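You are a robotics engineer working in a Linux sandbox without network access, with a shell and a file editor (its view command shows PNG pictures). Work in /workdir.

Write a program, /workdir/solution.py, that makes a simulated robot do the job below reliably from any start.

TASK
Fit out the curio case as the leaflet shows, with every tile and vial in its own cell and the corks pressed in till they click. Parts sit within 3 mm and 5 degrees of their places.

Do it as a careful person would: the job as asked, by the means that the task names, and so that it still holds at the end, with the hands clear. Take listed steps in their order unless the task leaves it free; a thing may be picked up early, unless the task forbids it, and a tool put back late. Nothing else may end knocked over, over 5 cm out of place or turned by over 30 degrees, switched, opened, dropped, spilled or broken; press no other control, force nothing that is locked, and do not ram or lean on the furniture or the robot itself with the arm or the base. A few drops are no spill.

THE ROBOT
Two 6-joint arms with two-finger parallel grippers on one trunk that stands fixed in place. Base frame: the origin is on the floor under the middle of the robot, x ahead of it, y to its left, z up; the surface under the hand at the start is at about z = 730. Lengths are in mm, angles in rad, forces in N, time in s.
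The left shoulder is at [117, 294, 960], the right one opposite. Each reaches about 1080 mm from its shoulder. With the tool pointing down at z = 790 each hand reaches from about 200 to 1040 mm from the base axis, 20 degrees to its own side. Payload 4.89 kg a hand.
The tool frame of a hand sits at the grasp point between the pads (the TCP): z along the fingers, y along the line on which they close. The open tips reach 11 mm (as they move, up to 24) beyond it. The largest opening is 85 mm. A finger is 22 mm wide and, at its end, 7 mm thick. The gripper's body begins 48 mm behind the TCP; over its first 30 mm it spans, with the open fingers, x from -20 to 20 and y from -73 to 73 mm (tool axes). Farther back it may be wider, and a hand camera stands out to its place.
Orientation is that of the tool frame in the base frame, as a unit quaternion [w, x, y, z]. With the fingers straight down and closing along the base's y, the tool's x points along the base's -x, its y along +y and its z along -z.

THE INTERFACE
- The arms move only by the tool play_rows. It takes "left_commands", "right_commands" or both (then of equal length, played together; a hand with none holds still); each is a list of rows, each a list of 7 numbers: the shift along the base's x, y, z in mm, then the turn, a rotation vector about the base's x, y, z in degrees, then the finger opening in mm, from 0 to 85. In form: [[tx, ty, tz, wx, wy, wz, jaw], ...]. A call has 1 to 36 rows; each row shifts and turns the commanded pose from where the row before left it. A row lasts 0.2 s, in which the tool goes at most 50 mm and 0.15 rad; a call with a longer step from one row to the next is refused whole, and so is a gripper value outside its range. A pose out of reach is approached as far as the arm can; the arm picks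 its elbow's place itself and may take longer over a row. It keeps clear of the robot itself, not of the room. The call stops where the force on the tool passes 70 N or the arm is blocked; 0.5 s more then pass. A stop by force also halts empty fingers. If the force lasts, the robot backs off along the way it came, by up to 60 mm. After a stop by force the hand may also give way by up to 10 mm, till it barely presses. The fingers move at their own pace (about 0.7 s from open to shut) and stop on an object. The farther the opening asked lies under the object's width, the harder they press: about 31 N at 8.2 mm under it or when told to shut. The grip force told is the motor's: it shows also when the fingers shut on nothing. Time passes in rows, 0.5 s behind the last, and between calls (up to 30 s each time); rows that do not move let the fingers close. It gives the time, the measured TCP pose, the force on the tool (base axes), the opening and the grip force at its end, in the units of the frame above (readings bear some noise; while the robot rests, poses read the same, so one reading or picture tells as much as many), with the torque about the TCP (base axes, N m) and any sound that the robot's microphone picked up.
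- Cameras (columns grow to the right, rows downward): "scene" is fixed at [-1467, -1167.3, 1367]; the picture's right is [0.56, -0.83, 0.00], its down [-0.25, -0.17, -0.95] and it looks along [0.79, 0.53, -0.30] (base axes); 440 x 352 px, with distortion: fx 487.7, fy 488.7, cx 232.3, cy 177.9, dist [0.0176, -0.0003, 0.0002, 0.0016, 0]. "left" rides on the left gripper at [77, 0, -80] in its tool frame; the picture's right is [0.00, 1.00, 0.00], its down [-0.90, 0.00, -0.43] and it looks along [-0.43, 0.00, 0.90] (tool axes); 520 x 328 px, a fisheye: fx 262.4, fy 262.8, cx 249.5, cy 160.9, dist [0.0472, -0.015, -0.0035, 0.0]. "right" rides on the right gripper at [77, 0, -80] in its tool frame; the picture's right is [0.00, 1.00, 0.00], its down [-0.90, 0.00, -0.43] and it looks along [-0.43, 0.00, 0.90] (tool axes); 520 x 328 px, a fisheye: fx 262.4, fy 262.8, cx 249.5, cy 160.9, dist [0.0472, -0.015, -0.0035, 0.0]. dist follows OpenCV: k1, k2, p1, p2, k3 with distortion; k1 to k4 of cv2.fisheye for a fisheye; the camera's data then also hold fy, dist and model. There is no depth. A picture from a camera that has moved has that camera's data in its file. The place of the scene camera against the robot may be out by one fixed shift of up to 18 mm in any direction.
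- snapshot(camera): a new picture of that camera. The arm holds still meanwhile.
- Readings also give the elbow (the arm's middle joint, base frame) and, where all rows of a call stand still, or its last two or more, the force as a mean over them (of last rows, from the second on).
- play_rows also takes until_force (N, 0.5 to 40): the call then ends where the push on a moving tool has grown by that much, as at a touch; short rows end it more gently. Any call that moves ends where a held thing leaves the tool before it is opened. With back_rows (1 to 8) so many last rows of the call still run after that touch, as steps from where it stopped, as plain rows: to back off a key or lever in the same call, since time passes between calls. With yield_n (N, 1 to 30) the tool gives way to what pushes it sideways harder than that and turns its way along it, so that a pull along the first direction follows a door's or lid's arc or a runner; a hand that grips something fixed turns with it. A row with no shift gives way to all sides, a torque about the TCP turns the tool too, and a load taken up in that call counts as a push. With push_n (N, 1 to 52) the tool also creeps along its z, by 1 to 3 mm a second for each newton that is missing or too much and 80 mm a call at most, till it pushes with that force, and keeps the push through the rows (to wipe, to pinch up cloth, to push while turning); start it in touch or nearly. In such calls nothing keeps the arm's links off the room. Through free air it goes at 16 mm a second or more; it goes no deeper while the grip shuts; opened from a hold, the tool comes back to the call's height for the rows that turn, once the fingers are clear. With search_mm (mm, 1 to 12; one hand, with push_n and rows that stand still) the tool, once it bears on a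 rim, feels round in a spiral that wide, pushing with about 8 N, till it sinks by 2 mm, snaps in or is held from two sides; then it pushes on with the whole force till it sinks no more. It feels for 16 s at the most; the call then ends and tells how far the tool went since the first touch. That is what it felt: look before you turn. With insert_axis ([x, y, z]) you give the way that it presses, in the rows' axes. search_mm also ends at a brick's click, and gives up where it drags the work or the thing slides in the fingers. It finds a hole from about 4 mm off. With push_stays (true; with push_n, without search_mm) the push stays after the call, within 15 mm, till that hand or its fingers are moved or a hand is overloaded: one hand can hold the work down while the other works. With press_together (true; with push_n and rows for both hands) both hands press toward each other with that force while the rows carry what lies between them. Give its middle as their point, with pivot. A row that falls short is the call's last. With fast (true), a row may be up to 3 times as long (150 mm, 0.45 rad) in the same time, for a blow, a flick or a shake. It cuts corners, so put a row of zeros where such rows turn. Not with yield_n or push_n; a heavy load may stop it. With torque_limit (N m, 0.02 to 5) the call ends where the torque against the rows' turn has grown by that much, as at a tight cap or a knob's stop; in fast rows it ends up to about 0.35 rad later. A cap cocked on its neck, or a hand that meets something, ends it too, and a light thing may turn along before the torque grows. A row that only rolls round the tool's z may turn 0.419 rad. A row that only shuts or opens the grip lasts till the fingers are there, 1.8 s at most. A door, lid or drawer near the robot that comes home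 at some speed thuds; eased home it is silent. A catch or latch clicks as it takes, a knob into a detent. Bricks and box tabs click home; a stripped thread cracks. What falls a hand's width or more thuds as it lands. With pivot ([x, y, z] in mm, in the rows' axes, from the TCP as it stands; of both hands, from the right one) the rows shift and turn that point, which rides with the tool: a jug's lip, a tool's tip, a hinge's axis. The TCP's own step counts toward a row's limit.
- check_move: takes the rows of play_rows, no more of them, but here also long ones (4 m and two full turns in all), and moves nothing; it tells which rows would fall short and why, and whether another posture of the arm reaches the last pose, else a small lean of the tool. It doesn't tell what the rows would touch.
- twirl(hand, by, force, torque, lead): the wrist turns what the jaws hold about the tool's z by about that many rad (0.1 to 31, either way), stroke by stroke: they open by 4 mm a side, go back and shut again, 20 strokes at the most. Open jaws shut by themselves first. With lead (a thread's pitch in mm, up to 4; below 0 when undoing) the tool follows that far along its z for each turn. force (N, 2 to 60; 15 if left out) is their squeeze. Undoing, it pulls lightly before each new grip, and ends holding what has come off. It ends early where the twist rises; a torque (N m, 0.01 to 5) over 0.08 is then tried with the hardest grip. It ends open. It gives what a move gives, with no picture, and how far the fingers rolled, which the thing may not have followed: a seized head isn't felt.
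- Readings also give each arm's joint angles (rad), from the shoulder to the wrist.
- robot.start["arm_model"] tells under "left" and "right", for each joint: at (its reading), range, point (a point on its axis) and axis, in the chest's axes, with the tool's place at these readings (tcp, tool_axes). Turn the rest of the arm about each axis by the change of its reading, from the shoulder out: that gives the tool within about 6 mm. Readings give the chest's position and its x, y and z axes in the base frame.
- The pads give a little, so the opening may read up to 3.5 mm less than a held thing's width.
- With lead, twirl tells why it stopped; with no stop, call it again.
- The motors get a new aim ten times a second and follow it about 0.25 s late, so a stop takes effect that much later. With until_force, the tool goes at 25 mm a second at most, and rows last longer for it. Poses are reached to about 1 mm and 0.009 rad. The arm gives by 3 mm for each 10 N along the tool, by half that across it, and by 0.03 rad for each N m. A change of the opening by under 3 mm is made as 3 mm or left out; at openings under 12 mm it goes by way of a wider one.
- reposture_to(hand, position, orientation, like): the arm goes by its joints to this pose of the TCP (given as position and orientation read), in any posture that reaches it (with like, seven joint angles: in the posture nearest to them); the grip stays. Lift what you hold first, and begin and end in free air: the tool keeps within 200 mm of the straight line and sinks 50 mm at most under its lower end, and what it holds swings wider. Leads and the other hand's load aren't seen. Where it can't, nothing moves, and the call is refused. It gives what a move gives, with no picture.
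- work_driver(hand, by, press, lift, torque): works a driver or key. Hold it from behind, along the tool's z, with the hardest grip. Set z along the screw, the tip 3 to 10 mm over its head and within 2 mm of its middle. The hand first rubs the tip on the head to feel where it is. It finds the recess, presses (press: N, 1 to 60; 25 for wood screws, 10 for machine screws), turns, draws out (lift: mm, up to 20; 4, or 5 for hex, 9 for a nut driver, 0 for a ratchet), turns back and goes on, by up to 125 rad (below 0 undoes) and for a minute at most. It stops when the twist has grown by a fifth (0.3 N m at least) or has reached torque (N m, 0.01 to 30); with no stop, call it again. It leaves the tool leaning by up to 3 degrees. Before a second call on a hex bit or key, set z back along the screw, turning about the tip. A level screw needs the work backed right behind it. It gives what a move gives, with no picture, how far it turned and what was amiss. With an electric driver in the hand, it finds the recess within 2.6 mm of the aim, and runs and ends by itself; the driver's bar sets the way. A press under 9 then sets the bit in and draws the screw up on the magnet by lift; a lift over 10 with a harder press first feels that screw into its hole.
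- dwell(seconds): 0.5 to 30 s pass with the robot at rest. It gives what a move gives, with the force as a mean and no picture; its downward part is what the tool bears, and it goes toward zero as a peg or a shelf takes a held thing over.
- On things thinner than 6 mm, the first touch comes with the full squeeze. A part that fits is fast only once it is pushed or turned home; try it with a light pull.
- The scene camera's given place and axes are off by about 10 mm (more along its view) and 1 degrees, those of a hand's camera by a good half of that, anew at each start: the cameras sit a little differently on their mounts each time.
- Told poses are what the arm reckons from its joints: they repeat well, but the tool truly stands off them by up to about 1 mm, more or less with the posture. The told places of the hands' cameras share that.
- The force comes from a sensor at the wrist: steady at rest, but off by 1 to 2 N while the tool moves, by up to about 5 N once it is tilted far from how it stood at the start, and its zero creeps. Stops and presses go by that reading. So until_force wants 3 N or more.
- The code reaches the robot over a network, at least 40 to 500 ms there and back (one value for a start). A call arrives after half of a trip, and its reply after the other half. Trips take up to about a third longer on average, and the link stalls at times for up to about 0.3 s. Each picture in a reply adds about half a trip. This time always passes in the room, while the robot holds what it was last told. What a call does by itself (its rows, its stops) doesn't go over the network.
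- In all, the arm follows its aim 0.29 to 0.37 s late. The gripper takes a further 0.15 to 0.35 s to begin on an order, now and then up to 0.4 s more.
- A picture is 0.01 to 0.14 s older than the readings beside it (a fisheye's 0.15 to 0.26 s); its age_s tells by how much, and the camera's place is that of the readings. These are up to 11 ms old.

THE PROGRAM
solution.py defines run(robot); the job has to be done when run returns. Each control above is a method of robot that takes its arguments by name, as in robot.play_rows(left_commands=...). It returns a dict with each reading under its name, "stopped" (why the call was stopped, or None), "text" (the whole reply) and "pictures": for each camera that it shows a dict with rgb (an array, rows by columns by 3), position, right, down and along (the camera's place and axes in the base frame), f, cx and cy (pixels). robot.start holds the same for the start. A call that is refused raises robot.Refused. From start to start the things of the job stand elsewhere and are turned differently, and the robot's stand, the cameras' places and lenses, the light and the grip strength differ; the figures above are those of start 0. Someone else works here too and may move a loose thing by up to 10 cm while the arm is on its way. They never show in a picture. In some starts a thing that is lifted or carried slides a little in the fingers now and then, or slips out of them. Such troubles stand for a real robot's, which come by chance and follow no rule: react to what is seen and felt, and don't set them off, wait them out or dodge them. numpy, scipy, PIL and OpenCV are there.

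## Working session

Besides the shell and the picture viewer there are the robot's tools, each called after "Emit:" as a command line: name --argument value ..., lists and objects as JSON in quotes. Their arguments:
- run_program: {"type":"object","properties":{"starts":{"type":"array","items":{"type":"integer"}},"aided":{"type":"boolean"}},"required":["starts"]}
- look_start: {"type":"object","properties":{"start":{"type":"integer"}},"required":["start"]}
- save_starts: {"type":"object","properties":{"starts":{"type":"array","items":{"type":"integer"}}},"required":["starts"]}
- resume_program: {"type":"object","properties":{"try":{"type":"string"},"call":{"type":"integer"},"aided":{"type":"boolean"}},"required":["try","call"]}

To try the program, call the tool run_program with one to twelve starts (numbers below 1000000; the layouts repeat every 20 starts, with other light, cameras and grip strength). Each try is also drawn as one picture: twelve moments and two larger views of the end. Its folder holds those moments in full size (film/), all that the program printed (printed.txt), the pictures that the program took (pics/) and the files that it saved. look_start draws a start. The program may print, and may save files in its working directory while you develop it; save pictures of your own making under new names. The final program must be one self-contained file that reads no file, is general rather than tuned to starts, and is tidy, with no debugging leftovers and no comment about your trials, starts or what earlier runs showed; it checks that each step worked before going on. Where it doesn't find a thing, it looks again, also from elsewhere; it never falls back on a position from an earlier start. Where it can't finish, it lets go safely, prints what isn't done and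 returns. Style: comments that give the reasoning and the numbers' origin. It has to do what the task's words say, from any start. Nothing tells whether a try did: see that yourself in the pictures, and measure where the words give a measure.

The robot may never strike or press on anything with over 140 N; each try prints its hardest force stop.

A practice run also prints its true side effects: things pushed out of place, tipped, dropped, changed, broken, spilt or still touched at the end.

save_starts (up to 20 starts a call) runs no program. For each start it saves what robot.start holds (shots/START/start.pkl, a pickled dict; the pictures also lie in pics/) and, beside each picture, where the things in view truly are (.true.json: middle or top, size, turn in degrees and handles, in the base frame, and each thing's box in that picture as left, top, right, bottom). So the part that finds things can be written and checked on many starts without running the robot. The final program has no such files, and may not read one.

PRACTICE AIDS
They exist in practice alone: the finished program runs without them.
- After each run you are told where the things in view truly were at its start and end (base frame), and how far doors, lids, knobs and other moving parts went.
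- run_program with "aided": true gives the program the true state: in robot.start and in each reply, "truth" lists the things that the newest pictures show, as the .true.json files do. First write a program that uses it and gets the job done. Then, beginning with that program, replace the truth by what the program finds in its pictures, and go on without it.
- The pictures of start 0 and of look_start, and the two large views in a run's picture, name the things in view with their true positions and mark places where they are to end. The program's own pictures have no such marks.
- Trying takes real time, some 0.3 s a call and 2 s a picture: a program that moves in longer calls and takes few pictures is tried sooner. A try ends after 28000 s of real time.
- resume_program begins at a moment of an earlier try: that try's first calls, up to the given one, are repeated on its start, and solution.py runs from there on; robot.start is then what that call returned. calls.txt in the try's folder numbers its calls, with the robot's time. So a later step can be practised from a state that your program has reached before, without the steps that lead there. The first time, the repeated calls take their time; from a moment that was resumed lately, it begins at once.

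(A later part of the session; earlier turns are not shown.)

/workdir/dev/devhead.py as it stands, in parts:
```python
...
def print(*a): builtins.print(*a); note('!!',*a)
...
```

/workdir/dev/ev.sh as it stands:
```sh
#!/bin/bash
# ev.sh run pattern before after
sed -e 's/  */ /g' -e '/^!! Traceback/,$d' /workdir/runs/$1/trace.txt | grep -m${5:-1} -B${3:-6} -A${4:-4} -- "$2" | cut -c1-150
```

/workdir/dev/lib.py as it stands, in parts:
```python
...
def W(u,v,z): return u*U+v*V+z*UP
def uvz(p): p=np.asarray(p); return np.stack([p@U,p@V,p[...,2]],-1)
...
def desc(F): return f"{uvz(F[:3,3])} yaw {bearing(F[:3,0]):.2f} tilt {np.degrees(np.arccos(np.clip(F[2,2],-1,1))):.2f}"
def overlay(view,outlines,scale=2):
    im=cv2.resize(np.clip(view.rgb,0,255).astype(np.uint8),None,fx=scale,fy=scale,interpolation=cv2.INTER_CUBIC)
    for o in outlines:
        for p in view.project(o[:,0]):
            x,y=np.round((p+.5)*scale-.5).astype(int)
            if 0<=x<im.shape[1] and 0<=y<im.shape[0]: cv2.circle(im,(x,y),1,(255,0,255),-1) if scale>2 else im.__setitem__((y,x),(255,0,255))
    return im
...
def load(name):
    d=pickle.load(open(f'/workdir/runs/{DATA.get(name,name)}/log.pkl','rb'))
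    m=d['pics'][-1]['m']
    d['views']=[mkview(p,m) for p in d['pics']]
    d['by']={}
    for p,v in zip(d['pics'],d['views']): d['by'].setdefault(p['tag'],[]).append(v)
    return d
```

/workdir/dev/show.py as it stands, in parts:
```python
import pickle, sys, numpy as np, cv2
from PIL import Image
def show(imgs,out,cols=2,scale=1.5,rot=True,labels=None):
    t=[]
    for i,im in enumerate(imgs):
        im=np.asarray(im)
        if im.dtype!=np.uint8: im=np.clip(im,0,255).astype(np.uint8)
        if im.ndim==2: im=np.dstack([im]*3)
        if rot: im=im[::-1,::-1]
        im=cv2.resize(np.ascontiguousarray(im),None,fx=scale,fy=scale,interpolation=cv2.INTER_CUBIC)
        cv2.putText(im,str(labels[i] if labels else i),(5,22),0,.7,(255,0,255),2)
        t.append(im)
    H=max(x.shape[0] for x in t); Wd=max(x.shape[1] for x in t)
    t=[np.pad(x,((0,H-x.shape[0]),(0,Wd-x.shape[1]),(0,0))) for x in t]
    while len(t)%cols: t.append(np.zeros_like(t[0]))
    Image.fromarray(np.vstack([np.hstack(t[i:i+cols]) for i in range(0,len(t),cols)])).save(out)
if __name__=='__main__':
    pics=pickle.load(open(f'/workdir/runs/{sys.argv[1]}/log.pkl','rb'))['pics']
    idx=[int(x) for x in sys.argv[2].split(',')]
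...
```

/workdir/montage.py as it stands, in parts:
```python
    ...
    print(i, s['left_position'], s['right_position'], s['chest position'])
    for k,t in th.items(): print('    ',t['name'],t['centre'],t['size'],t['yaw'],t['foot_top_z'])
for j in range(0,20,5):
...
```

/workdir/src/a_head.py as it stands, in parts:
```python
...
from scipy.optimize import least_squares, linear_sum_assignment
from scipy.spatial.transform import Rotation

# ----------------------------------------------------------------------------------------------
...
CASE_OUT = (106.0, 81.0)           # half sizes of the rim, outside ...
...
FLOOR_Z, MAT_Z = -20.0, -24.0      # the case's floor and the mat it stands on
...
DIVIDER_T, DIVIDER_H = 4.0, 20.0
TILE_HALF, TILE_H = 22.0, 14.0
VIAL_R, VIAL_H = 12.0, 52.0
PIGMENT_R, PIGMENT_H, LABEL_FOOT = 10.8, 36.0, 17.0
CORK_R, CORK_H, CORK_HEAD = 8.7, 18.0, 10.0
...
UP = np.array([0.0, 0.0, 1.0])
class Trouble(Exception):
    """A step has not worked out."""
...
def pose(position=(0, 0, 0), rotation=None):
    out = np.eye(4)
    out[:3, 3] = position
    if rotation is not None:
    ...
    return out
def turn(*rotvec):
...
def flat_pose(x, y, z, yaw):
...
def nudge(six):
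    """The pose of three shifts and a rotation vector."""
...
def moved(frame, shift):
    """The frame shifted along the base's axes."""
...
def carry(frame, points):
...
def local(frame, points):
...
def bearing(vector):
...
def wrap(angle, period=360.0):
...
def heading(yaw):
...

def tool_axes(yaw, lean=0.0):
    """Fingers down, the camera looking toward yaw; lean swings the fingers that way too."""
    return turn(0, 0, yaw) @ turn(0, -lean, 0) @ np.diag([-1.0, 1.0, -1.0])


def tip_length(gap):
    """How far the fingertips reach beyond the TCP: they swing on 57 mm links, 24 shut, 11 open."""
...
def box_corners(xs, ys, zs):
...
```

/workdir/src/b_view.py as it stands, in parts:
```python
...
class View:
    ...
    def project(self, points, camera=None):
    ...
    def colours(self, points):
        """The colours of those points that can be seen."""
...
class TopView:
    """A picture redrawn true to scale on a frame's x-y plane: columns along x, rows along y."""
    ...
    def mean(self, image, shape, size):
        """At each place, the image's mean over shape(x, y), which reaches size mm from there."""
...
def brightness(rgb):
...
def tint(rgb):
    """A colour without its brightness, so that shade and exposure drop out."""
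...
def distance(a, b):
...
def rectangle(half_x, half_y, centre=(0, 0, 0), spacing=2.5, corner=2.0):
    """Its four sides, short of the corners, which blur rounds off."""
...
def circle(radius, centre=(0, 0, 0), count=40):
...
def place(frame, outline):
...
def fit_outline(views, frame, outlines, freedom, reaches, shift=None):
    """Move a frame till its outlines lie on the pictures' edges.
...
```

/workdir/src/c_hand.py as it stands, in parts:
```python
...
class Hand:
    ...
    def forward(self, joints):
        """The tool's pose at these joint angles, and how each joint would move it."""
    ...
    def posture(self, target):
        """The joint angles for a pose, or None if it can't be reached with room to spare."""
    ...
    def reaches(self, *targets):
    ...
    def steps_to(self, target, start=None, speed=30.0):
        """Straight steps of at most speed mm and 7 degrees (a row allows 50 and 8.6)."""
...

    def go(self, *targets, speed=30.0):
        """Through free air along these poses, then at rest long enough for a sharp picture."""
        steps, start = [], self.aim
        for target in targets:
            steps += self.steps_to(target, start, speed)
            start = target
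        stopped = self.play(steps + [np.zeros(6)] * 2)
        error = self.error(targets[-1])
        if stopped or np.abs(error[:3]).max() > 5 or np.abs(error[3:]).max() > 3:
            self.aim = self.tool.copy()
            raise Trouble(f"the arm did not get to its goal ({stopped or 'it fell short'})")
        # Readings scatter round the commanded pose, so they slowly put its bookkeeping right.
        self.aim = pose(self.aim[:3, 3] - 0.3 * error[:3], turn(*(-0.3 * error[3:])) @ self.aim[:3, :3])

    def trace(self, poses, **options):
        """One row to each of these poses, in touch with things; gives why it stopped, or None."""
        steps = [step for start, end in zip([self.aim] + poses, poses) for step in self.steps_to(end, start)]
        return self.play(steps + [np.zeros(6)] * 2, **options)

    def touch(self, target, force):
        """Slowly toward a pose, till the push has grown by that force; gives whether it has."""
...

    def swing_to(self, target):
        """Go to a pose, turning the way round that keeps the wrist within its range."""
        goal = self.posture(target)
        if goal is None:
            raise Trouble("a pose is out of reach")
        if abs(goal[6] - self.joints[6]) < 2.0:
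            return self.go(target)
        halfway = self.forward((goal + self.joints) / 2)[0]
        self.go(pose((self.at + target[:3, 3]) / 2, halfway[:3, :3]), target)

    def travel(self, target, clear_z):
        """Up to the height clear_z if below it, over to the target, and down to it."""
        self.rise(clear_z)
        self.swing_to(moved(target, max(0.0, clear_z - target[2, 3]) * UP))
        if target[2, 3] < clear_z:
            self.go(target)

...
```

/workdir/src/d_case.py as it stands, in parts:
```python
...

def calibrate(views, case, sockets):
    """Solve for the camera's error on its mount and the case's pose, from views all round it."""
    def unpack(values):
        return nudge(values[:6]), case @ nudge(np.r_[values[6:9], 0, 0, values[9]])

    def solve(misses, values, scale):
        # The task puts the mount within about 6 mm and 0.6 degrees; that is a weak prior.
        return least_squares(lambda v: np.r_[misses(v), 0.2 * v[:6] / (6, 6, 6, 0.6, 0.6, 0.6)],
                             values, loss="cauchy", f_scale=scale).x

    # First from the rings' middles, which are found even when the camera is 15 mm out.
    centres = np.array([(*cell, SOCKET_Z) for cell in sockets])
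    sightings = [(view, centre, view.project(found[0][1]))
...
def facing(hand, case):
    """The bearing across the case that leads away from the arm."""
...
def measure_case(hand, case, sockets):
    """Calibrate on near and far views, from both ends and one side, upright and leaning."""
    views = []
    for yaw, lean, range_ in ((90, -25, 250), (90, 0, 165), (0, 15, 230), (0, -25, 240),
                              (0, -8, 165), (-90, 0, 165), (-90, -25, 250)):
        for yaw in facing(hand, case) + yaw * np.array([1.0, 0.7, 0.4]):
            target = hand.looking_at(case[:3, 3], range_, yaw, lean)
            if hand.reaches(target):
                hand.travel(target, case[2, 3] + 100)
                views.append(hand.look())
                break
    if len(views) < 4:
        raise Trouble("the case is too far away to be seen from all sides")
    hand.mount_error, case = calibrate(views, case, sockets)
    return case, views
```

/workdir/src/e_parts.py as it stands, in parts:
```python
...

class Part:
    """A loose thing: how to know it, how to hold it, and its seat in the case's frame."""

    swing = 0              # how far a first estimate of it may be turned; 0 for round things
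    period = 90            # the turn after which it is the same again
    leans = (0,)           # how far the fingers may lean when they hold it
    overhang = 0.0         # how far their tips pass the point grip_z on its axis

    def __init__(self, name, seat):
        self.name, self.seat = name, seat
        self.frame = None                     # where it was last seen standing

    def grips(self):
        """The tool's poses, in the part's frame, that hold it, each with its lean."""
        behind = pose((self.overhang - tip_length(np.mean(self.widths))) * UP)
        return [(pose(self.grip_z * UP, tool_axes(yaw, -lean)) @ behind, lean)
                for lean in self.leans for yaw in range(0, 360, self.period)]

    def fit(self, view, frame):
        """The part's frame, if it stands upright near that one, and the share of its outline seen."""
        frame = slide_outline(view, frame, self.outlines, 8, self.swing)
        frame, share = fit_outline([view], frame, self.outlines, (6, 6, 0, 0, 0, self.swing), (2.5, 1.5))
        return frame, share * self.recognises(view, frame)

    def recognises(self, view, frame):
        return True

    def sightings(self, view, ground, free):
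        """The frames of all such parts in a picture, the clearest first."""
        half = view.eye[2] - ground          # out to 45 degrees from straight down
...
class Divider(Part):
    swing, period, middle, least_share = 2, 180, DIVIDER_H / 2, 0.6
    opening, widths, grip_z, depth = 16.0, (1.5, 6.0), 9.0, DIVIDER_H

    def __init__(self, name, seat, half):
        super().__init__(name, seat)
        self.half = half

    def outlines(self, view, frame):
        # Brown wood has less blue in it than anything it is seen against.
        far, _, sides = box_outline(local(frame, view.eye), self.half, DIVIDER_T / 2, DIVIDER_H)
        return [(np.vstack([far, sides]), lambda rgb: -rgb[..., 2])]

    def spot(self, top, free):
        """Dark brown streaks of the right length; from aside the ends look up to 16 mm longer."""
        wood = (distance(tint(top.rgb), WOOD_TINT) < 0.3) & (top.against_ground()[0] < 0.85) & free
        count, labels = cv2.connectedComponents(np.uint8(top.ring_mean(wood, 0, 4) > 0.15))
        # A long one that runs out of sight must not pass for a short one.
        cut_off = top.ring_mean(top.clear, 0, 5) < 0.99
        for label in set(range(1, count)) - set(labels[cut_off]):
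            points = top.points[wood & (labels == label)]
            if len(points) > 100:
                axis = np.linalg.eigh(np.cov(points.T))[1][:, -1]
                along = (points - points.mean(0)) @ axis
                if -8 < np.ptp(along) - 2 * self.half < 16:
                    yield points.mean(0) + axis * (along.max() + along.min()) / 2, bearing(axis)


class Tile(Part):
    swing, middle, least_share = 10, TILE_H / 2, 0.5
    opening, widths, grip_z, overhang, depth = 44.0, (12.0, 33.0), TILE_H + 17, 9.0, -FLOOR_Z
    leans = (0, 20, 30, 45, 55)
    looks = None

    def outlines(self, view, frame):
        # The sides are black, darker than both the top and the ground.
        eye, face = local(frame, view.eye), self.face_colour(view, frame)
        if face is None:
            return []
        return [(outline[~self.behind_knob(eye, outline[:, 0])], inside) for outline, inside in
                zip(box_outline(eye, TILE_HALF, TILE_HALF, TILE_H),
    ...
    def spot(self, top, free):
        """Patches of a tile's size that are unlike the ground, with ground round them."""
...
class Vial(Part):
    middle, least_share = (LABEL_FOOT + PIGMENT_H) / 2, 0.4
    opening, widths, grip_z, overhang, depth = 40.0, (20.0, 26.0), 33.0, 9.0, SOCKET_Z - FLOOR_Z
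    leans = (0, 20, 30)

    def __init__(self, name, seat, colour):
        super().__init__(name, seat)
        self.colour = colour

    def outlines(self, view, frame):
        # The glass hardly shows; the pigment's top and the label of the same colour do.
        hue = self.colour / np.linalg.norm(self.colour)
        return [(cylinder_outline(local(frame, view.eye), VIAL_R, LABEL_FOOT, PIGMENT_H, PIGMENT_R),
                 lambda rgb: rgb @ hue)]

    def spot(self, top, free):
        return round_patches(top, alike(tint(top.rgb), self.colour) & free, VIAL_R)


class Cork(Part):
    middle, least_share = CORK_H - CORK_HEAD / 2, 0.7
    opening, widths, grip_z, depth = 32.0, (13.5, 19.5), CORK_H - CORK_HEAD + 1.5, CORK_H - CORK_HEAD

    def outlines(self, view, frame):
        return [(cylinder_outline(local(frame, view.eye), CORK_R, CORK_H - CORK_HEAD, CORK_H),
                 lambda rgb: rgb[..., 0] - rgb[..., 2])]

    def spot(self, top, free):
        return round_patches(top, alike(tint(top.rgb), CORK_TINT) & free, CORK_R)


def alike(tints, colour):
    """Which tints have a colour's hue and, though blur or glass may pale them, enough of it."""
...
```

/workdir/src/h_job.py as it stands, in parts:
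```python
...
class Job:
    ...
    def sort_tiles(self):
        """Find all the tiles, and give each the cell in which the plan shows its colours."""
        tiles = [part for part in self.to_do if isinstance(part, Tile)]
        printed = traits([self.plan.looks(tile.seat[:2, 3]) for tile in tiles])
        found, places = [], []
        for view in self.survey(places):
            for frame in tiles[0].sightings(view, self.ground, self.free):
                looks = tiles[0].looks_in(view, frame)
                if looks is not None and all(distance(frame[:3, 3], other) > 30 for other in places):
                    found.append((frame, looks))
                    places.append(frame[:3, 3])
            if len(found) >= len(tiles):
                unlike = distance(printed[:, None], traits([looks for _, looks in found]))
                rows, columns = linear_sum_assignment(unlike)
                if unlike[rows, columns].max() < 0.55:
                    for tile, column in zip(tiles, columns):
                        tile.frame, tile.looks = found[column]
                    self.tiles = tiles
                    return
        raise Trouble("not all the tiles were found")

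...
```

View /workdir/pics/v.png

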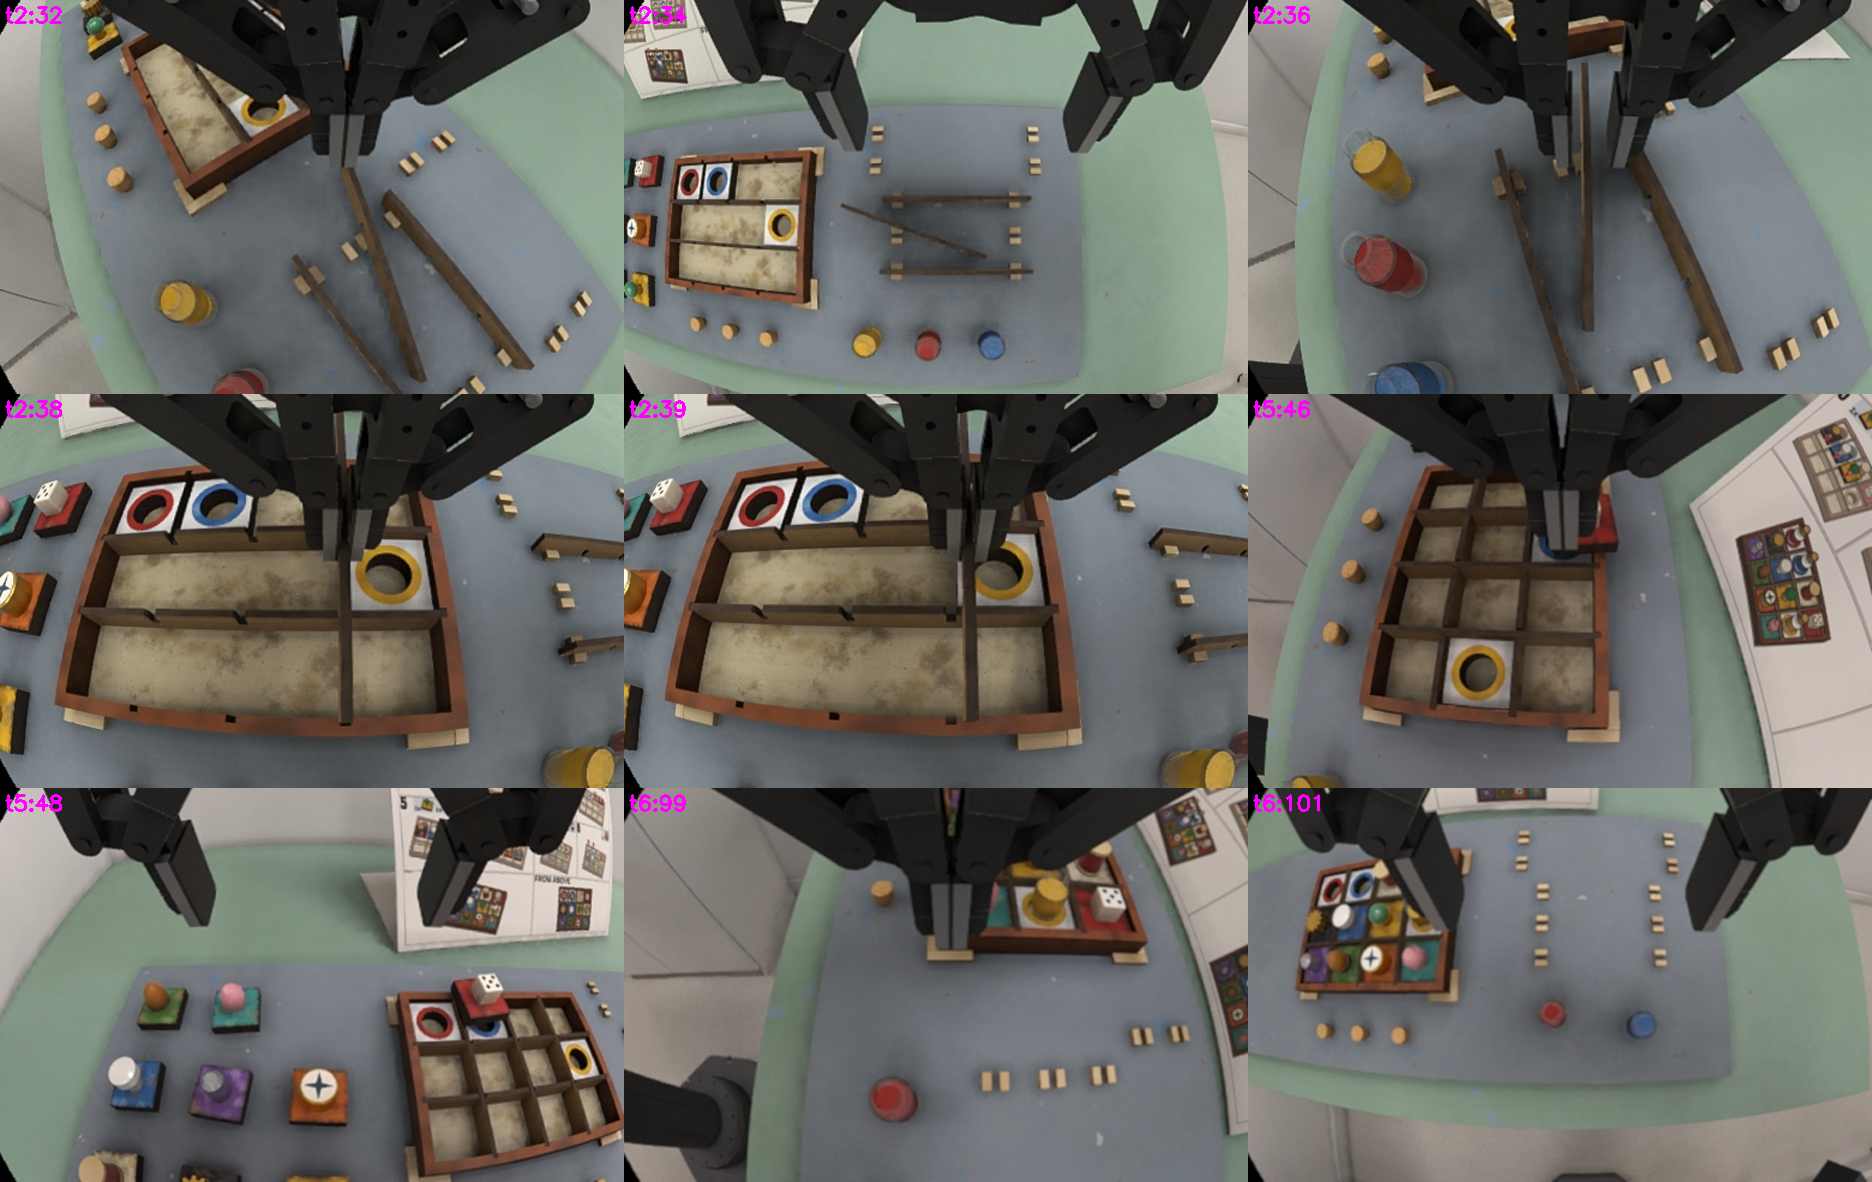

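```bash
cd /workdir; for s in 1 6; do awk '/^==/{if(n)print n,c,f; n=$0;c=0;f=""} /survey/{c++} /fit/{f=f" "$NF} /seat_(tile|vial|cork).*until/{f=f" p"} /^press/{f=f" press"$2} END{print n,c,f}' runs/019_start$s/trace.txt | sed 's/== //; s/the //; s/ for row//; s/, column//' | tr '\n' ';'; echo; echo; done; dev/ev.sh 019_start6 'its cell' 26 14 | grep -v 'seat_tile.*gap [0-9.]* F[^u]*$'; dev/ev.sh 019_start1 'did not shut\|met something' 8 8;  grep -c read_leaflet runs/019_start*/trace.txt
```

```text
a long divider 1  0.76 0.67 press0.0;a long divider 0  0.74 0.76 press-0.1;a short divider 1  0.80 0.72 press-0.1;a short divider 0  0.78 0.71 press0.1;a short divider 0  0.74 0.65 press0.1;tile 1 4 2  0.92 0.89 p;tile 1 3 0  0.89 0.92 p;tile 2 3 0  0.91 0.84 p;tile 2 2 0  0.65 0.68 p;tile 2 1 0  0.81 0.85 p;tile 3 4 0  0.51 0.75 p;tile 3 3 0  0.99 1.00 p;tile 3 2 0  0.96 0.96 p;tile 3 1 0  0.58 0.66 p;vial 1 1 1  0.72 0.78 p;vial 2 4 1  0.80 0.89 p;vial 1 2 1  0.78 0.81 p;cork 1 1 2  0.88 0.96 p press2.5 0.00 1.00 1.00;

a long divider 1  0.93 0.94 press1.0;a long divider 0  0.95 0.92 press0.9;a short divider 1  0.86 0.90 press0.9;a short divider 0  0.92 0.84 press0.8;a short divider 0  0.94 0.91 press1.1;tile 1 4 2  0.74 0.89 p;tile 1 3 0  0.86 0.63 p;tile 2 3 0  0.73 0.77 p;tile 2 2 0  0.65 0.71 p;tile 2 1 0  0.97 0.96 p;tile 3 4 0  0.43 0.38 p p p p p p p p p 0.50 0.43 p;tile 3 3 0  0.78 0.80 p;tile 3 2 0  0.85 0.97 p;tile 3 1 0  0.50 0.47 p;vial 2 4 1  0.69 0.74 p;vial 1 1 2  0.70 0.72 0.00 0.80 0.81 p;vial 1 2 1  0.72 0.80 p;cork 2 4 2  0.98 0.98 p press3.2 0.00 0.94 0.96;

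 look 65 pick
 fit [545.57 874.51 738.61] yaw -39.00 tilt 0.00 share 0.38
low [545.57 874.51 738.61] yaw -39.00 tilt 0.00
 489.1 pick uvz[539.45 874.76 784.8 ] gap 44.5 F[ 1.7 -0.1 0.5] until=5 
 491.7 pick uvz[539.38 874.83 784.8 ] gap 22.7 F[ 1.6 -0.3 0.3] 
 look 66 pick
 look 67 insert
case [284.79 804.12 762.61] yaw -135.23 tilt 0.00 0.92
 500.9 seat_tile uvz[204.99 753.71 809. ] gap 22.7 F[ 2.1 -0.3 0.2] until=4 HIT 
 503.5 seat_tile uvz[205.49 755.05 809.1 ] gap 22.7 F[ 1.5 -0.8 0.6] until=4 HIT 
 505.9 seat_tile uvz[203.22 752.64 809. ] gap 22.7 F[ 1.5 -0.1 1. ] until=4 HIT 
 508.5 seat_tile uvz[202.44 754.84 809. ] gap 22.7 F[ 2.1 -0.5 0.9] until=4 HIT 
 511.1 seat_tile uvz[205.84 752.72 809. ] gap 22.7 F[ 1. -0. 0.6] until=4 HIT 
 513.5 seat_tile uvz[204.71 754.98 809.1 ] gap 22.7 F[ 1.5 -0.5 0.9] until=4 HIT 
 516.0 seat_tile uvz[204. 752.29 809. ] gap 22.7 F[ 1.8 -0.5 0.6] until=4 HIT 
 518.6 seat_tile uvz[206.05 753.63 808.9 ] gap 22.7 F[ 1.6 -0.6 0.5] until=4 HIT 
 521.1 seat_tile uvz[202.8 753.35 808.6 ] gap 22.7 F[ 2.3 -0.5 0.3] until=4 HIT 
!! the tile for row 3, column 4: it did not go into its cell
 522.2 let_go uvz[202.8 753.35 808.6 ] gap 22.7 F[ 2. -0.7 -0. ] 
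 look 68 let_go
 533.4 let_go uvz[539.59 876.6 784.7 ] gap 22.7 F[ 1.6 -0.8 1.5] until=4 HIT 
 535.8 release uvz[539.59 876.6 784.7 ] gap 31.2 F[ 1.7 -0.6 0.2] 
 look 69 sight
 fit [544.9 876.17 738.61] yaw -46.22 tilt 0.00 share 0.50
 look 70 pick
 fit [544.64 876.33 738.61] yaw -47.02 tilt 0.00 share 0.43
low [544.64 876.33 738.61] yaw -47.02 tilt 0.00
 545.9 pick uvz[539.73 876.6 784. ] gap 44.5 F[ 1.3 -0.6 0.2] until=5 
 548.5 pick uvz[539.66 876.67 784.1 ] gap 22.7 F[ 1.2 -0.7 0.5] 
 look 71 pick
 look 72 insert
case [284.77 804.37 762.61] yaw -135.18 tilt 0.00 0.92
runs/019_start1/trace.txt:2
runs/019_start2/trace.txt:2
runs/019_start5/trace.txt:2
runs/019_start6/trace.txt:2
```

```bash
cd /workdir/dev; python3 - <<'EOF'
from lib import *
d=load('019_start6'); ims=[]
for i in (64,65,66,67,70,71):
    p=d['pics'][i]; v=d['views'][i]
    t=[t for t in p['truth'] if 'bead' in t['name']][0]; print(i,p['tag'],uvz(t['centre']),t['yaw'],t['tilt'],'tool yaw',round(bearing(-p['R'][:,0]),1))
    F=pose(p['tcp'],p['R'])@p['held'] if p['gap']<30 else p['frame']
    im=overlay(v,[place(F,rectangle(22,22,(0,0,14)))],3)
    c=(v.project(carry(F,(0,0,14)))*3).astype(int); ims.append(im[max(c[1]-200,0):c[1]+200,c[0]-200:c[0]+200])
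show(ims,'/workdir/pics/v.png',cols=6,scale=.8)
# every held-part look: truth against the assumed pose
for r in ('019_start1','019_start2','019_start5','019_start6'):
    d=load(r); out=[]
    for i,p in enumerate(d['pics']):
        if p['tag']=='insert' and p['kind']!='Cork':
            F=pose(p['tcp'],p['R'])@p['held']
            t=min(p['truth'],key=lambda t:distance(np.array(t['centre']),carry(F,(0,0,15))))
            e=local(F,t['centre'])-(0,0,t['size'][2]/2)
            if np.abs(e).max()<30: out.append(f"{t['name'].split()[-2][:5]} {e.round().astype(int).tolist()} {wrap(t['yaw']-bearing(F[:3,0]),90):.0f} {t['tilt']}".replace(', ',','))
    print(r,'; '.join(out))
EOF
```

```text
64 sight [545.18 874.69 761.  ] -129.0 0 tool yaw -126.5
65 pick [545.18 874.69 761.  ] -129.0 0 tool yaw -128.7
66 pick [545.18 874.69 761.  ] -129.0 0 tool yaw -128.7
67 insert [210.01 754.48 798.  ] -142.0 1 tool yaw -135.1
70 pick [544.47 876.81 761.  ] -137.0 0 tool yaw -136.5
71 pick [545.18 877.52 762.  ] -137.0 0 tool yaw -136.6
019_start1 long [0,0,1] -0 0; long [-1,0,0] 0 1; long [-1,0,0] 0 5; short [0,0,1] 0 0; short [0,0,0] 0 0; short [0,1,1] -0 1; die [-1,0,1] 0 1; reel [0,0,1] 0 0; marbl [0,0,0] 1 0; knob [0,-1,1] 0 0; cog [-1,0,1] 0 0; bead [-1,0,1] -1 0; compa [0,-1,0] 0 1; acorn [0,-1,1] 0 0; thimb [-1,0,1] -1 1; pigme [0,-1,1] 0 0; short [0,25,-26] 0 0; pigme [0,0,1] 0 0
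019_start2 long [0,0,1] -0 0; long [1,1,1] -0 0; short [-1,0,7] 0 5; short [-1,1,7] 0 0; short [-1,1,7] 0 0; short [0,0,1] -0 0; short [-1,0,1] 0 0
019_start5 long [0,-1,2] -0 0; long [0,-1,1] -0 0; short [2,0,0] -0 0; short [1,0,1] -0 0; short [1,0,1] 0 0
019_start6 long [0,0,2] -0 0; long [0,1,3] -1 0; short [-1,0,3] 0 0; short [-1,-1,3] 0 0; short [-1,0,3] 0 0; die [-1,-1,3] 0 1; reel [1,0,2] 0 0; marbl [0,1,2] 0 0; knob [0,0,2] 0 0; cog [0,0,2] 0 0; bead [1,0,2] -7 1; bead [1,0,2] -1 1; compa [0,-1,2] 0 1; acorn [0,0,2] 0 0; thimb [1,-1,3] 1 0; short [1,24,-24] 0 0; pigme [1,0,3] 11 0; pigme [0,0,3] 0 0
```

View /workdir/pics/v.png

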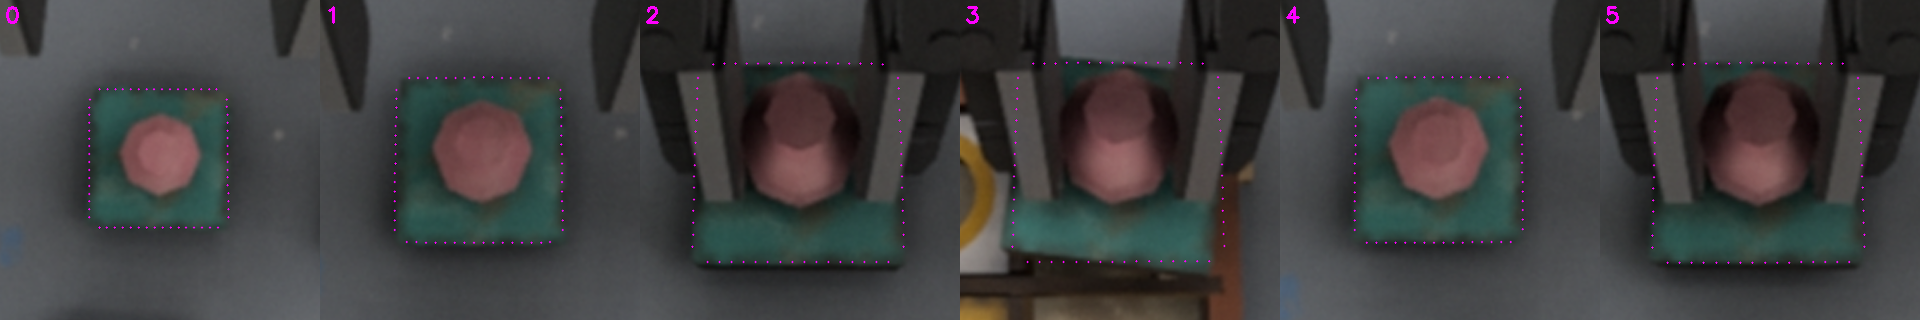

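```bash
cd /workdir; python3 - <<'EOF'
import pickle
d=pickle.load(open('runs/019_start1/log.pkl','rb'))
print({t['name']:(t['size'],t['foot_top_z']) for p in d['pics'][:12] for t in p['truth'] if 'tile' not in t['name']})
def sub(f,a,b):
    s=open(f).read(); assert a in s,(f,a); open(f,'w').write(s.replace(a,b))
sub('src/a_head.py','''from scipy.spatial.transform import Rotation
''','''from scipy.sparse import coo_matrix
from scipy.sparse.csgraph import dijkstra
from scipy.spatial import cKDTree
from scipy.spatial.transform import Rotation
''')
sub('src/a_head.py','''def tool_axes(''','''def tilt_of(axis):
    return np.degrees(np.arccos(np.clip(axis[2], -1, 1)))


def tool_axes(''')
# ---- hand
f='src/c_hand.py'; s=open(f).read()
a=s.index('    def go(self'); b=s.index('    def trace(self')
s=s[:a]+'''    def go(self, *targets, speed=30.0):
        """Through free air along these poses, then at rest long enough for a sharp picture."""
        for way in (targets, targets[-1:]):
            stopped = self.trace(list(way), speed)
            if stopped:
                raise Trouble(f"the arm {stopped}")
            error = self.error(way[-1])
            if np.abs(error[:3]).max() < 3 and np.abs(error[3:]).max() < 2:
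                # Readings scatter round the commanded pose, so they slowly put its bookkeeping right.
                self.aim = pose(self.aim[:3, 3] - 0.3 * error[:3], turn(*(-0.3 * error[3:])) @ self.aim[:3, :3])
                return
            # After a push the commanded pose lay deeper than was known; in free air that shows.
            self.aim = self.tool.copy()
        raise Trouble("the arm fell short of its goal")

'''+s[b:]
s=s.replace('''    def trace(self, poses, **options):
        """One row to each of these poses, in touch with things; gives why it stopped, or None."""
        steps = [step for start, end in zip([self.aim] + poses, poses) for step in self.steps_to(end, start)]
''','''    def trace(self, poses, speed=30.0, **options):
        """Along these poses, with at least a row to each; gives why it stopped, or None."""
        steps = [step for start, end in zip([self.aim] + poses, poses) for step in self.steps_to(end, start, speed)]
''')
a=s.index('    def swing_to(self'); b=s.index('    def travel(self')
s=s[:a]+'''    def swing_to(self, target, via=(), speed=30.0):
        """Go to a pose by way of these points, turning as the joints would on their direct way,
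        which keeps the wrist within its range."""
        goal = self.posture(target)
        if goal is None:
            raise Trouble("a pose is out of reach")
        points = np.vstack([self.aim[:3, 3], *via, target[:3, 3]])
        along = np.r_[0, np.cumsum(distance(points[1:], points[:-1]) + 1e-6)]
        count = int(max(along[-1] / speed, np.degrees(np.abs(goal - self.joints).max()) / 5)) + 1
        way = [pose([np.interp(share * along[-1], along, column) for column in points.T],
                    self.forward(self.joints + share * (goal - self.joints))[0][:3, :3])
               for share in np.arange(1, count) / count]
        if len(via) and not self.reaches(*way[::3]):
            return self.swing_to(target, (), speed)
        self.go(*way, target)

'''+s[b:]
s+='''    def hull(self, gap):
        """Points on fingers, links, body, camera and wrist, in the tool's frame."""
        def block(*spans):
            return box_corners(*(np.linspace(*span, 5) for span in spans))

        tip = tip_length(gap)
        side = np.vstack([block((-11, 11), (gap / 2, gap / 2 + 7), (tip, tip - 40)),
                          block((-20, 20), (0, gap / 2 + 33), (tip - 50, -78))])
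        return np.vstack([side, side * (1, -1, 1), block((-40, 40), (-45, 45), (-62, -150)),
                          block((57, 100), (-25, 25), (-65, -110)), block((-55, 55), (-55, 55), (-150, -280))])


'''
s=s.replace('''axes)


    def hull''','''axes)

    def hull''')
open(f,'w').write(s)
# ---- calibration with a touch
f='src/d_case.py'
sub(f,'''def calibrate(views, case, sockets):
    """Solve for the camera's error on its mount and the case's pose, from views all round it."""
    def unpack(values):
        return nudge(values[:6]), case @ nudge(np.r_[values[6:9], 0, 0, values[9]])
''','''def calibrate(views, case, sockets, height_known):
    """Solve for the camera's error on its mount and the case's pose, from views all round it."""
    def unpack(values):
        return nudge(values[:6]), case @ flat_pose(*values[6:8], 0 if height_known else values[8], values[9])
''')
sub(f,'''    hand.mount_error, case = calibrate(views, case, sockets)
    return case, views
''','''    hand.mount_error, case = calibrate(views, case, sockets, False)
    # From above, a higher case and a lower camera look much alike. A touch on the rim tells which.
    yaw = facing(hand, case)
    rim = pose(case[:3, 3] - (CASE_OUT[1] - 4) * heading(yaw) + tip_length(0) * UP, tool_axes(yaw))
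    hand.jaw = 0.0
    hand.travel(moved(rim, 15 * UP), case[2, 3] + 100)
    if hand.touch(moved(rim, -8 * UP), 4) and abs(hand.at[2] - rim[2, 3]) < 5:
        hand.mount_error, case = calibrate(views, moved(case, (hand.at[2] - rim[2, 3]) * UP), sockets, True)
    return case, views
''')
# ---- parts
f='src/e_parts.py'; s=open(f).read()
a=s.index('class Part:'); b=s.index('    def fit(self')
s=s[:a]+'''class Part:
    """A loose thing: how to know it, how to hold it, and its seat in the case's frame."""

    swing = 0                          # how far a first estimate of it may be turned; 0 if round
    period = 90                        # the turn after which it is the same again
    leans = (0, 20, 30, 45, 60)        # how far the fingers may lean when they hold it

    def __init__(self, name, seat):
        self.name, self.seat = name, seat
        self.frame = None                     # where it was last seen
        self.home = None                      # where it last stood upright on the mat
        self.paint = None                     # its colour there, the mat's brightness being 100

    def grips(self):
        """The tool's poses, in the part's frame, that hold it, each with what it gives away.
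        The tool's axis meets the part's at grip_z, and the fingertips pass there by overhang."""
        tip = tip_length(np.mean(self.widths))
        return [(pose(self.grip_z * UP, tool_axes(yaw, -lean)) @ pose((share * self.overhang - tip) * UP),
                 lean + 100 * (1 - share))
                for lean in self.leans for yaw in range(0, 360, self.period) for share in (1, 0.5)]

'''+s[b:]
s=s.replace('''        frame, share = fit_outline([view], frame, self.outlines, (6, 6, 0, 0, 0, self.swing), (2.5, 1.5))
        return frame, share * self.recognises(view, frame)

    def recognises(self, view, frame):
        return True
''','''        return fit_outline([view], frame, self.outlines, (6, 6, 0, 0, 0, self.swing), (2.5, 1.5))
''')
s=s.replace('''    opening, widths, grip_z, depth = 16.0, (1.5, 6.0), 9.0, DIVIDER_H
''','''    opening, widths, grip_z, overhang, depth = 16.0, (1.5, 6.0), 15.0, 6.0, DIVIDER_H
    leans = (0,)
''').replace('''        self.half = half
''','''        self.half = half
        self.blocks = [(half, DIVIDER_T / 2, DIVIDER_H)]
        self.prisms = [(rectangle(half, DIVIDER_T / 2, spacing=14, corner=0), 0, DIVIDER_H, "own", "own")]
''')
s=s.replace('''    leans = (0, 20, 30, 45, 55)
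''','''    blocks = [(TILE_HALF, TILE_HALF, TILE_H), (14, 14, TILE_H + 32)]
    prisms = [(rectangle(TILE_HALF, TILE_HALF, spacing=8), 0, TILE_H, "black", "own")]
''')
s=s.replace('''    leans = (0, 20, 30)
''','''    blocks = [(VIAL_R, VIAL_R, VIAL_H)]
    prisms = [(circle(PIGMENT_R, count=16), 3, PIGMENT_H, "own", "own")]
''')
s=s.replace('''    opening, widths, grip_z, depth = 32.0, (13.5, 19.5), CORK_H - CORK_HEAD + 1.5, CORK_H - CORK_HEAD
''','''    opening, widths, grip_z, overhang, depth = 32.0, (13.5, 19.5), middle, 3.5, CORK_H - CORK_HEAD
    blocks = [(CORK_R, CORK_R, CORK_H)]
    prisms = [(circle(CORK_R, count=16), depth, CORK_H, "own", "own"), (circle(5.5, count=12), 0, depth, "own", None)]
''')
open(f,'w').write(s)
EOF
cat > src/f_lost.py <<'EOF'
# ----------------------------------------------------------------------------------------------
# A part that has fallen may lie anyhow. Its pose is the one in which its shape best covers its
# colour, and no more than that, in pictures from several sides.
# ----------------------------------------------------------------------------------------------
class Shape:
    """Points on a part's surface, and points just outside it, all with their outward normals."""

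    OWN, BLACK, OUTSIDE = range(3)

    def __init__(self, part):
        rows = []
        for ring, low, high, side_paint, top_paint in part.prisms:
            points, out = ring[:, 0], np.cross(ring[:, 1], UP)
            width = distance(points, np.roll(points, 1, 0)).mean()
            cap_area = width * (points * out).sum(1).mean() / 2

            def add(places, normals, paint, area):
                rows.append(np.c_[places, normals + 0 * places, np.tile((paint, area), (len(places), 1))])

            side = self.OWN if side_paint == "own" else self.BLACK
            for z in low + (high - low) * np.array([0.2, 0.8]):
                add(points + z * UP, out, side, width * (high - low) / 2)
                add(points + z * UP + 2.5 * out, out, self.OUTSIDE, width)
            for z, up, paint in [(low, -UP, side)] + [(high, UP, self.OWN)] * bool(top_paint):
                add(points - min(3, part.blocks[0][1]) * out + z * UP, up, paint, cap_area)
                for cos, sin in ((0.92, 0.38), (0.38, 0.92)):
                    add(points + z * UP + 2.5 * (cos * out + sin * up), cos * out + sin * up, self.OUTSIDE, width)
        rows = np.vstack(rows).astype(np.float32)
        self.outside = rows[:, 6] == self.OUTSIDE
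        self.middle = np.average(rows[~self.outside, :3], 0, rows[~self.outside, 7]).astype(np.float32)
        self.points, self.normals = rows[:, :3] - self.middle, rows[:, 3:6]
        self.paint, self.area = rows[:, 6].astype(int), rows[:, 7]

    def scores(self, layers, middles, rotations):
        """From -1 to 1: how well each pose explains the pictures."""
        points = self.points @ np.float32(rotations).transpose(0, 2, 1) + np.float32(middles)[:, None]
        total = np.zeros(len(middles))
        for layer in layers:
            toward = layer.eye - middles
            toward = np.einsum("ni,nij->nj", toward / np.linalg.norm(toward, axis=1)[:, None], rotations)
            facing_ = np.float32(toward) @ self.normals.T
            # Surface counts by the area that it shows, the outside only along the silhouette.
            weight = self.area * np.where(self.outside, np.maximum(1 - np.abs(facing_) / 0.45, 0), np.maximum(facing_, 0))
            weighted = weight * layer.read(points, self.paint)
            for some in (self.outside, ~self.outside):
                total += weighted @ some / (weight @ some + 1e-6)
        return total / len(layers)


class Layers:
    """A picture as maps, on the ground's plane, of what speaks for each kind of a shape's points."""

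    def __init__(self, view, spot, half, paint, mat_tint):
        top = TopView(view, pose(spot), half, half, 0.7)
        rgb = top.rgb * 100 / mat_level(view, mat_tint)
        # Faces turned from the light are down to a third as bright as the top, but hardly brighter.
        ratio = (brightness(rgb) + 4) / (brightness(paint) + 4)
        own = np.exp(-(distance(tint(rgb), tint(paint)) / (0.08 + 0.3 * np.linalg.norm(tint(paint)))) ** 2) \
            * np.interp(ratio, (0.25, 0.5, 1.4, 1.9), (0, 1, 1, 0))
        black = np.interp(brightness(rgb), (25, 50), (1, 0))
        self.maps = np.float32(np.where(top.clear, [own, black, -own], np.reshape((0.3, 0.3, -0.2), (3, 1, 1))))
        self.eye, self.corner, self.step = np.float32(view.eye), np.float32(top.points[0, 0]), top.step

    def read(self, points, which):
        sight = points - self.eye
        flat = (self.eye - self.corner)[:2] + sight[..., :2] * ((self.corner[2] - self.eye[2]) / sight[..., 2:])
        index = np.clip(flat / self.step + 0.5, 0, self.maps.shape[1] - 1).astype(np.int32)
        return self.maps[which, index[..., 1], index[..., 0]]


def mat_level(view, mat_tint):
    """How bright the mat is in a picture; the exposure changes from one to the next."""
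    rgb = view.rgb[::4, ::4][view.clear[::4, ::4] > 0]
    return np.median(brightness(rgb[np.argsort(distance(tint(rgb), mat_tint))[:len(rgb) // 8]]))


def locate(part, views, spot, radius, mat_tint, allowed):
    """The best pose for a part within a radius of a spot on the ground, and its score.
    allowed(points) tells where its middle may be."""
    shape, random = Shape(part), np.random.default_rng(0)
    layers = [Layers(view, spot, radius + part.blocks[0][0] + 70, part.paint, mat_tint) for view in views]
    # Seeds are thickest where all pictures show the part's colour.
    middles = spot + random.uniform((-radius, -radius, 0), (radius, radius, 65), (400000, 3))
    odds = np.prod([layer.read(middles, Shape.OWN) + 0.05 for layer in layers], axis=0, dtype=float) * allowed(middles)
    middles = random.choice(middles, 12000, p=odds / odds.sum()) + random.normal(0, part.blocks[0][1] / 2, (12000, 3))
    # Half of them stand nearly upright, as things mostly land.
    angles = random.uniform(0, 360, (12000, 3))
    angles[:, 1] = np.where(random.random(12000) < 0.5, random.normal(0, 6, 12000), angles[:, 1] / 2)
    rotations = Rotation.from_euler("ZYZ", angles, degrees=True).as_matrix()

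    def rate(middles, rotations):
        lowest = middles[:, 2] + (rotations[:, 2] @ shape.points[~shape.outside].T).min(1)
        scores = np.concatenate([shape.scores(layers, middles[i:i + 500], rotations[i:i + 500])
                                 for i in range(0, len(middles), 500)])
        return scores - 0.1 * np.maximum(spot[2] - lowest, 0) - ~allowed(middles)

    # The best seeds each climb by random steps, which shrink as the field is thinned out.
    scores = rate(middles, rotations)
    arms = np.sqrt((shape.points ** 2).mean(0).sum() - (shape.points ** 2).mean(0))
    for step, kept in zip(np.geomspace(5, 0.3, 30), np.geomspace(300, 5, 30).astype(int)):
        best = np.argsort(-scores)[:kept]
        tries = max(8, 1200 // kept)
        steps = random.normal(0, step, (kept, tries, 6)) * (random.random((kept, tries, 6)) < 0.6)
        steps[:, 0] = 0
        steps = steps.reshape(-1, 6)
        middles = middles[best].repeat(tries, 0) + steps[:, :3]
        rotations = rotations[best].repeat(tries, 0) @ Rotation.from_rotvec(steps[:, 3:] / arms).as_matrix()
        scores = rate(middles, rotations)
        best = scores.reshape(kept, tries).argmax(1) + np.arange(kept) * tries
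        middles, rotations, scores = middles[best], rotations[best], scores[best]
    best = scores.argmax()
    return pose(middles[best], rotations[best]) @ pose(-shape.middle), scores[best]


EOF
cat > dev/t10.py <<'EOF'
from lib import *
def own_paint(part,view,frame,mt):
    sh=Shape(part); pts=(sh.points+sh.middle)[(sh.paint==0)&(sh.normals[:,2]>.9)]
    return np.median(view.colours(carry(frame,pts)),0)*100/mat_level(view,mt)
def mat_tint(d,vs): return tint(np.median(np.vstack([v.colours(carry(d['case'],rectangle(125,100,(0,0,MAT_Z))[:,0])) for v in vs]),0))
if __name__=='__main__':
  for s in (1,6,7):
    d=load(s); vs=d['by']['calib']; g=d['case'][2,3]+MAT_Z; mt=mat_tint(d,vs); vs4=[vs[i] for i in (0,2,3,6)]
    print(s,mt,[round(float(mat_level(v,mt))) for v in vs])
    for part,(u,v),tag in ((Tile('',None),(465,790),'wideL'),(Tile('',None),(465,875),'wideL'),(Tile('',None),(465,704),'wideL'),(Cork('',None),(340.6,678),'cork'),(Vial('',None,None),(110.7,690),'vial')):
        F=flat_pose(*W(u,v,g),45); part.paint=own_paint(part,d['by'][tag][0],F,mt); t=time.time()
        f,sc=locate(part,vs4,W(u+15,v+10,g),45,mt,lambda p:np.ones(len(p),bool))
        print(type(part).__name__,part.paint.round(),uvz(f[:3,3]-F[:3,3]),desc(f)[-22:],f'{sc:.2f} {time.time()-t:.1f}s')
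EOF
cd dev; OMP_NUM_THREADS=1 python3 t10.py
```

```text
{'short divider': ([152.0, 4.0, 20.0], [741.0, 761.0]), 'long divider': ([202.0, 4.0, 20.0], [741.0, 761.0]), 'red pigment vial': ([24.0, 24.0, 52.0], [741.0, 793.0]), 'blue pigment vial': ([24.0, 24.0, 52.0], [741.0, 793.0])}
1 [-0.01 -0.01  0.02] [124, 120, 99, 114, 112, 116, 115]
Tile [143.  83.  53.] [ 0.36 -0.42  2.47] 4] yaw 45.18 tilt 5.68 0.59 1.5s
Tile [136.  57.  52.] [0.31 0.87 2.9 ] ] yaw 134.01 tilt 6.53 0.68 1.5s
Tile [140. 108.  51.] [-0.53  0.22  3.09] 6] yaw 49.47 tilt 7.28 0.57 1.6s
Cork [154. 114.  68.] [-0.42  3.3  29.55] aw -177.77 tilt 168.62 0.70 1.8s
Vial [163. 127.  53.] [14.82  4.78  8.99]  yaw -74.59 tilt 49.83 0.74 1.2s
6 [-0.02 -0.01  0.03] [107, 95, 101, 96, 83, 102, 107]
Tile [145.  82.  52.] [-1.98 -2.77  2.29] ] yaw 134.06 tilt 5.15 0.47 1.5s
Tile [135.  56.  51.] [-0.06 -0.62  2.94] ] yaw 136.18 tilt 6.36 0.47 1.5s
Tile [142. 108.  53.] [-1.73  1.34  4.32] ] yaw 130.79 tilt 9.76 0.49 1.5s
Cork [155. 114.  70.] [-2.76  0.58 30.69] yaw 162.64 tilt 172.62 0.60 1.7s
Vial [154. 120.  53.] [7.86 3.63 4.33] yaw -108.03 tilt 42.07 0.58 1.2s
7 [-0.04 -0.    0.04] [135, 131, 125, 124, 123, 136, 139]
Tile [141.  80.  49.] [ 0.61 -0.91  1.85]  yaw -134.36 tilt 3.73 0.59 1.5s
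Tile [120.  51.  46.] [0.06 0.56 2.71] 8] yaw 47.42 tilt 6.25 0.61 1.6s
Tile [131. 102.  52.] [-3.25  2.01  3.98]  yaw -46.26 tilt 10.29 0.53 1.6s
Cork [150. 115.  69.] [-1.88  0.16 27.93] yaw -38.48 tilt 174.85 0.75 1.7s
Vial [151. 120.  54.] [-14.97 -10.4   32.01] aw -161.54 tilt 134.05 0.61 1.1s
```

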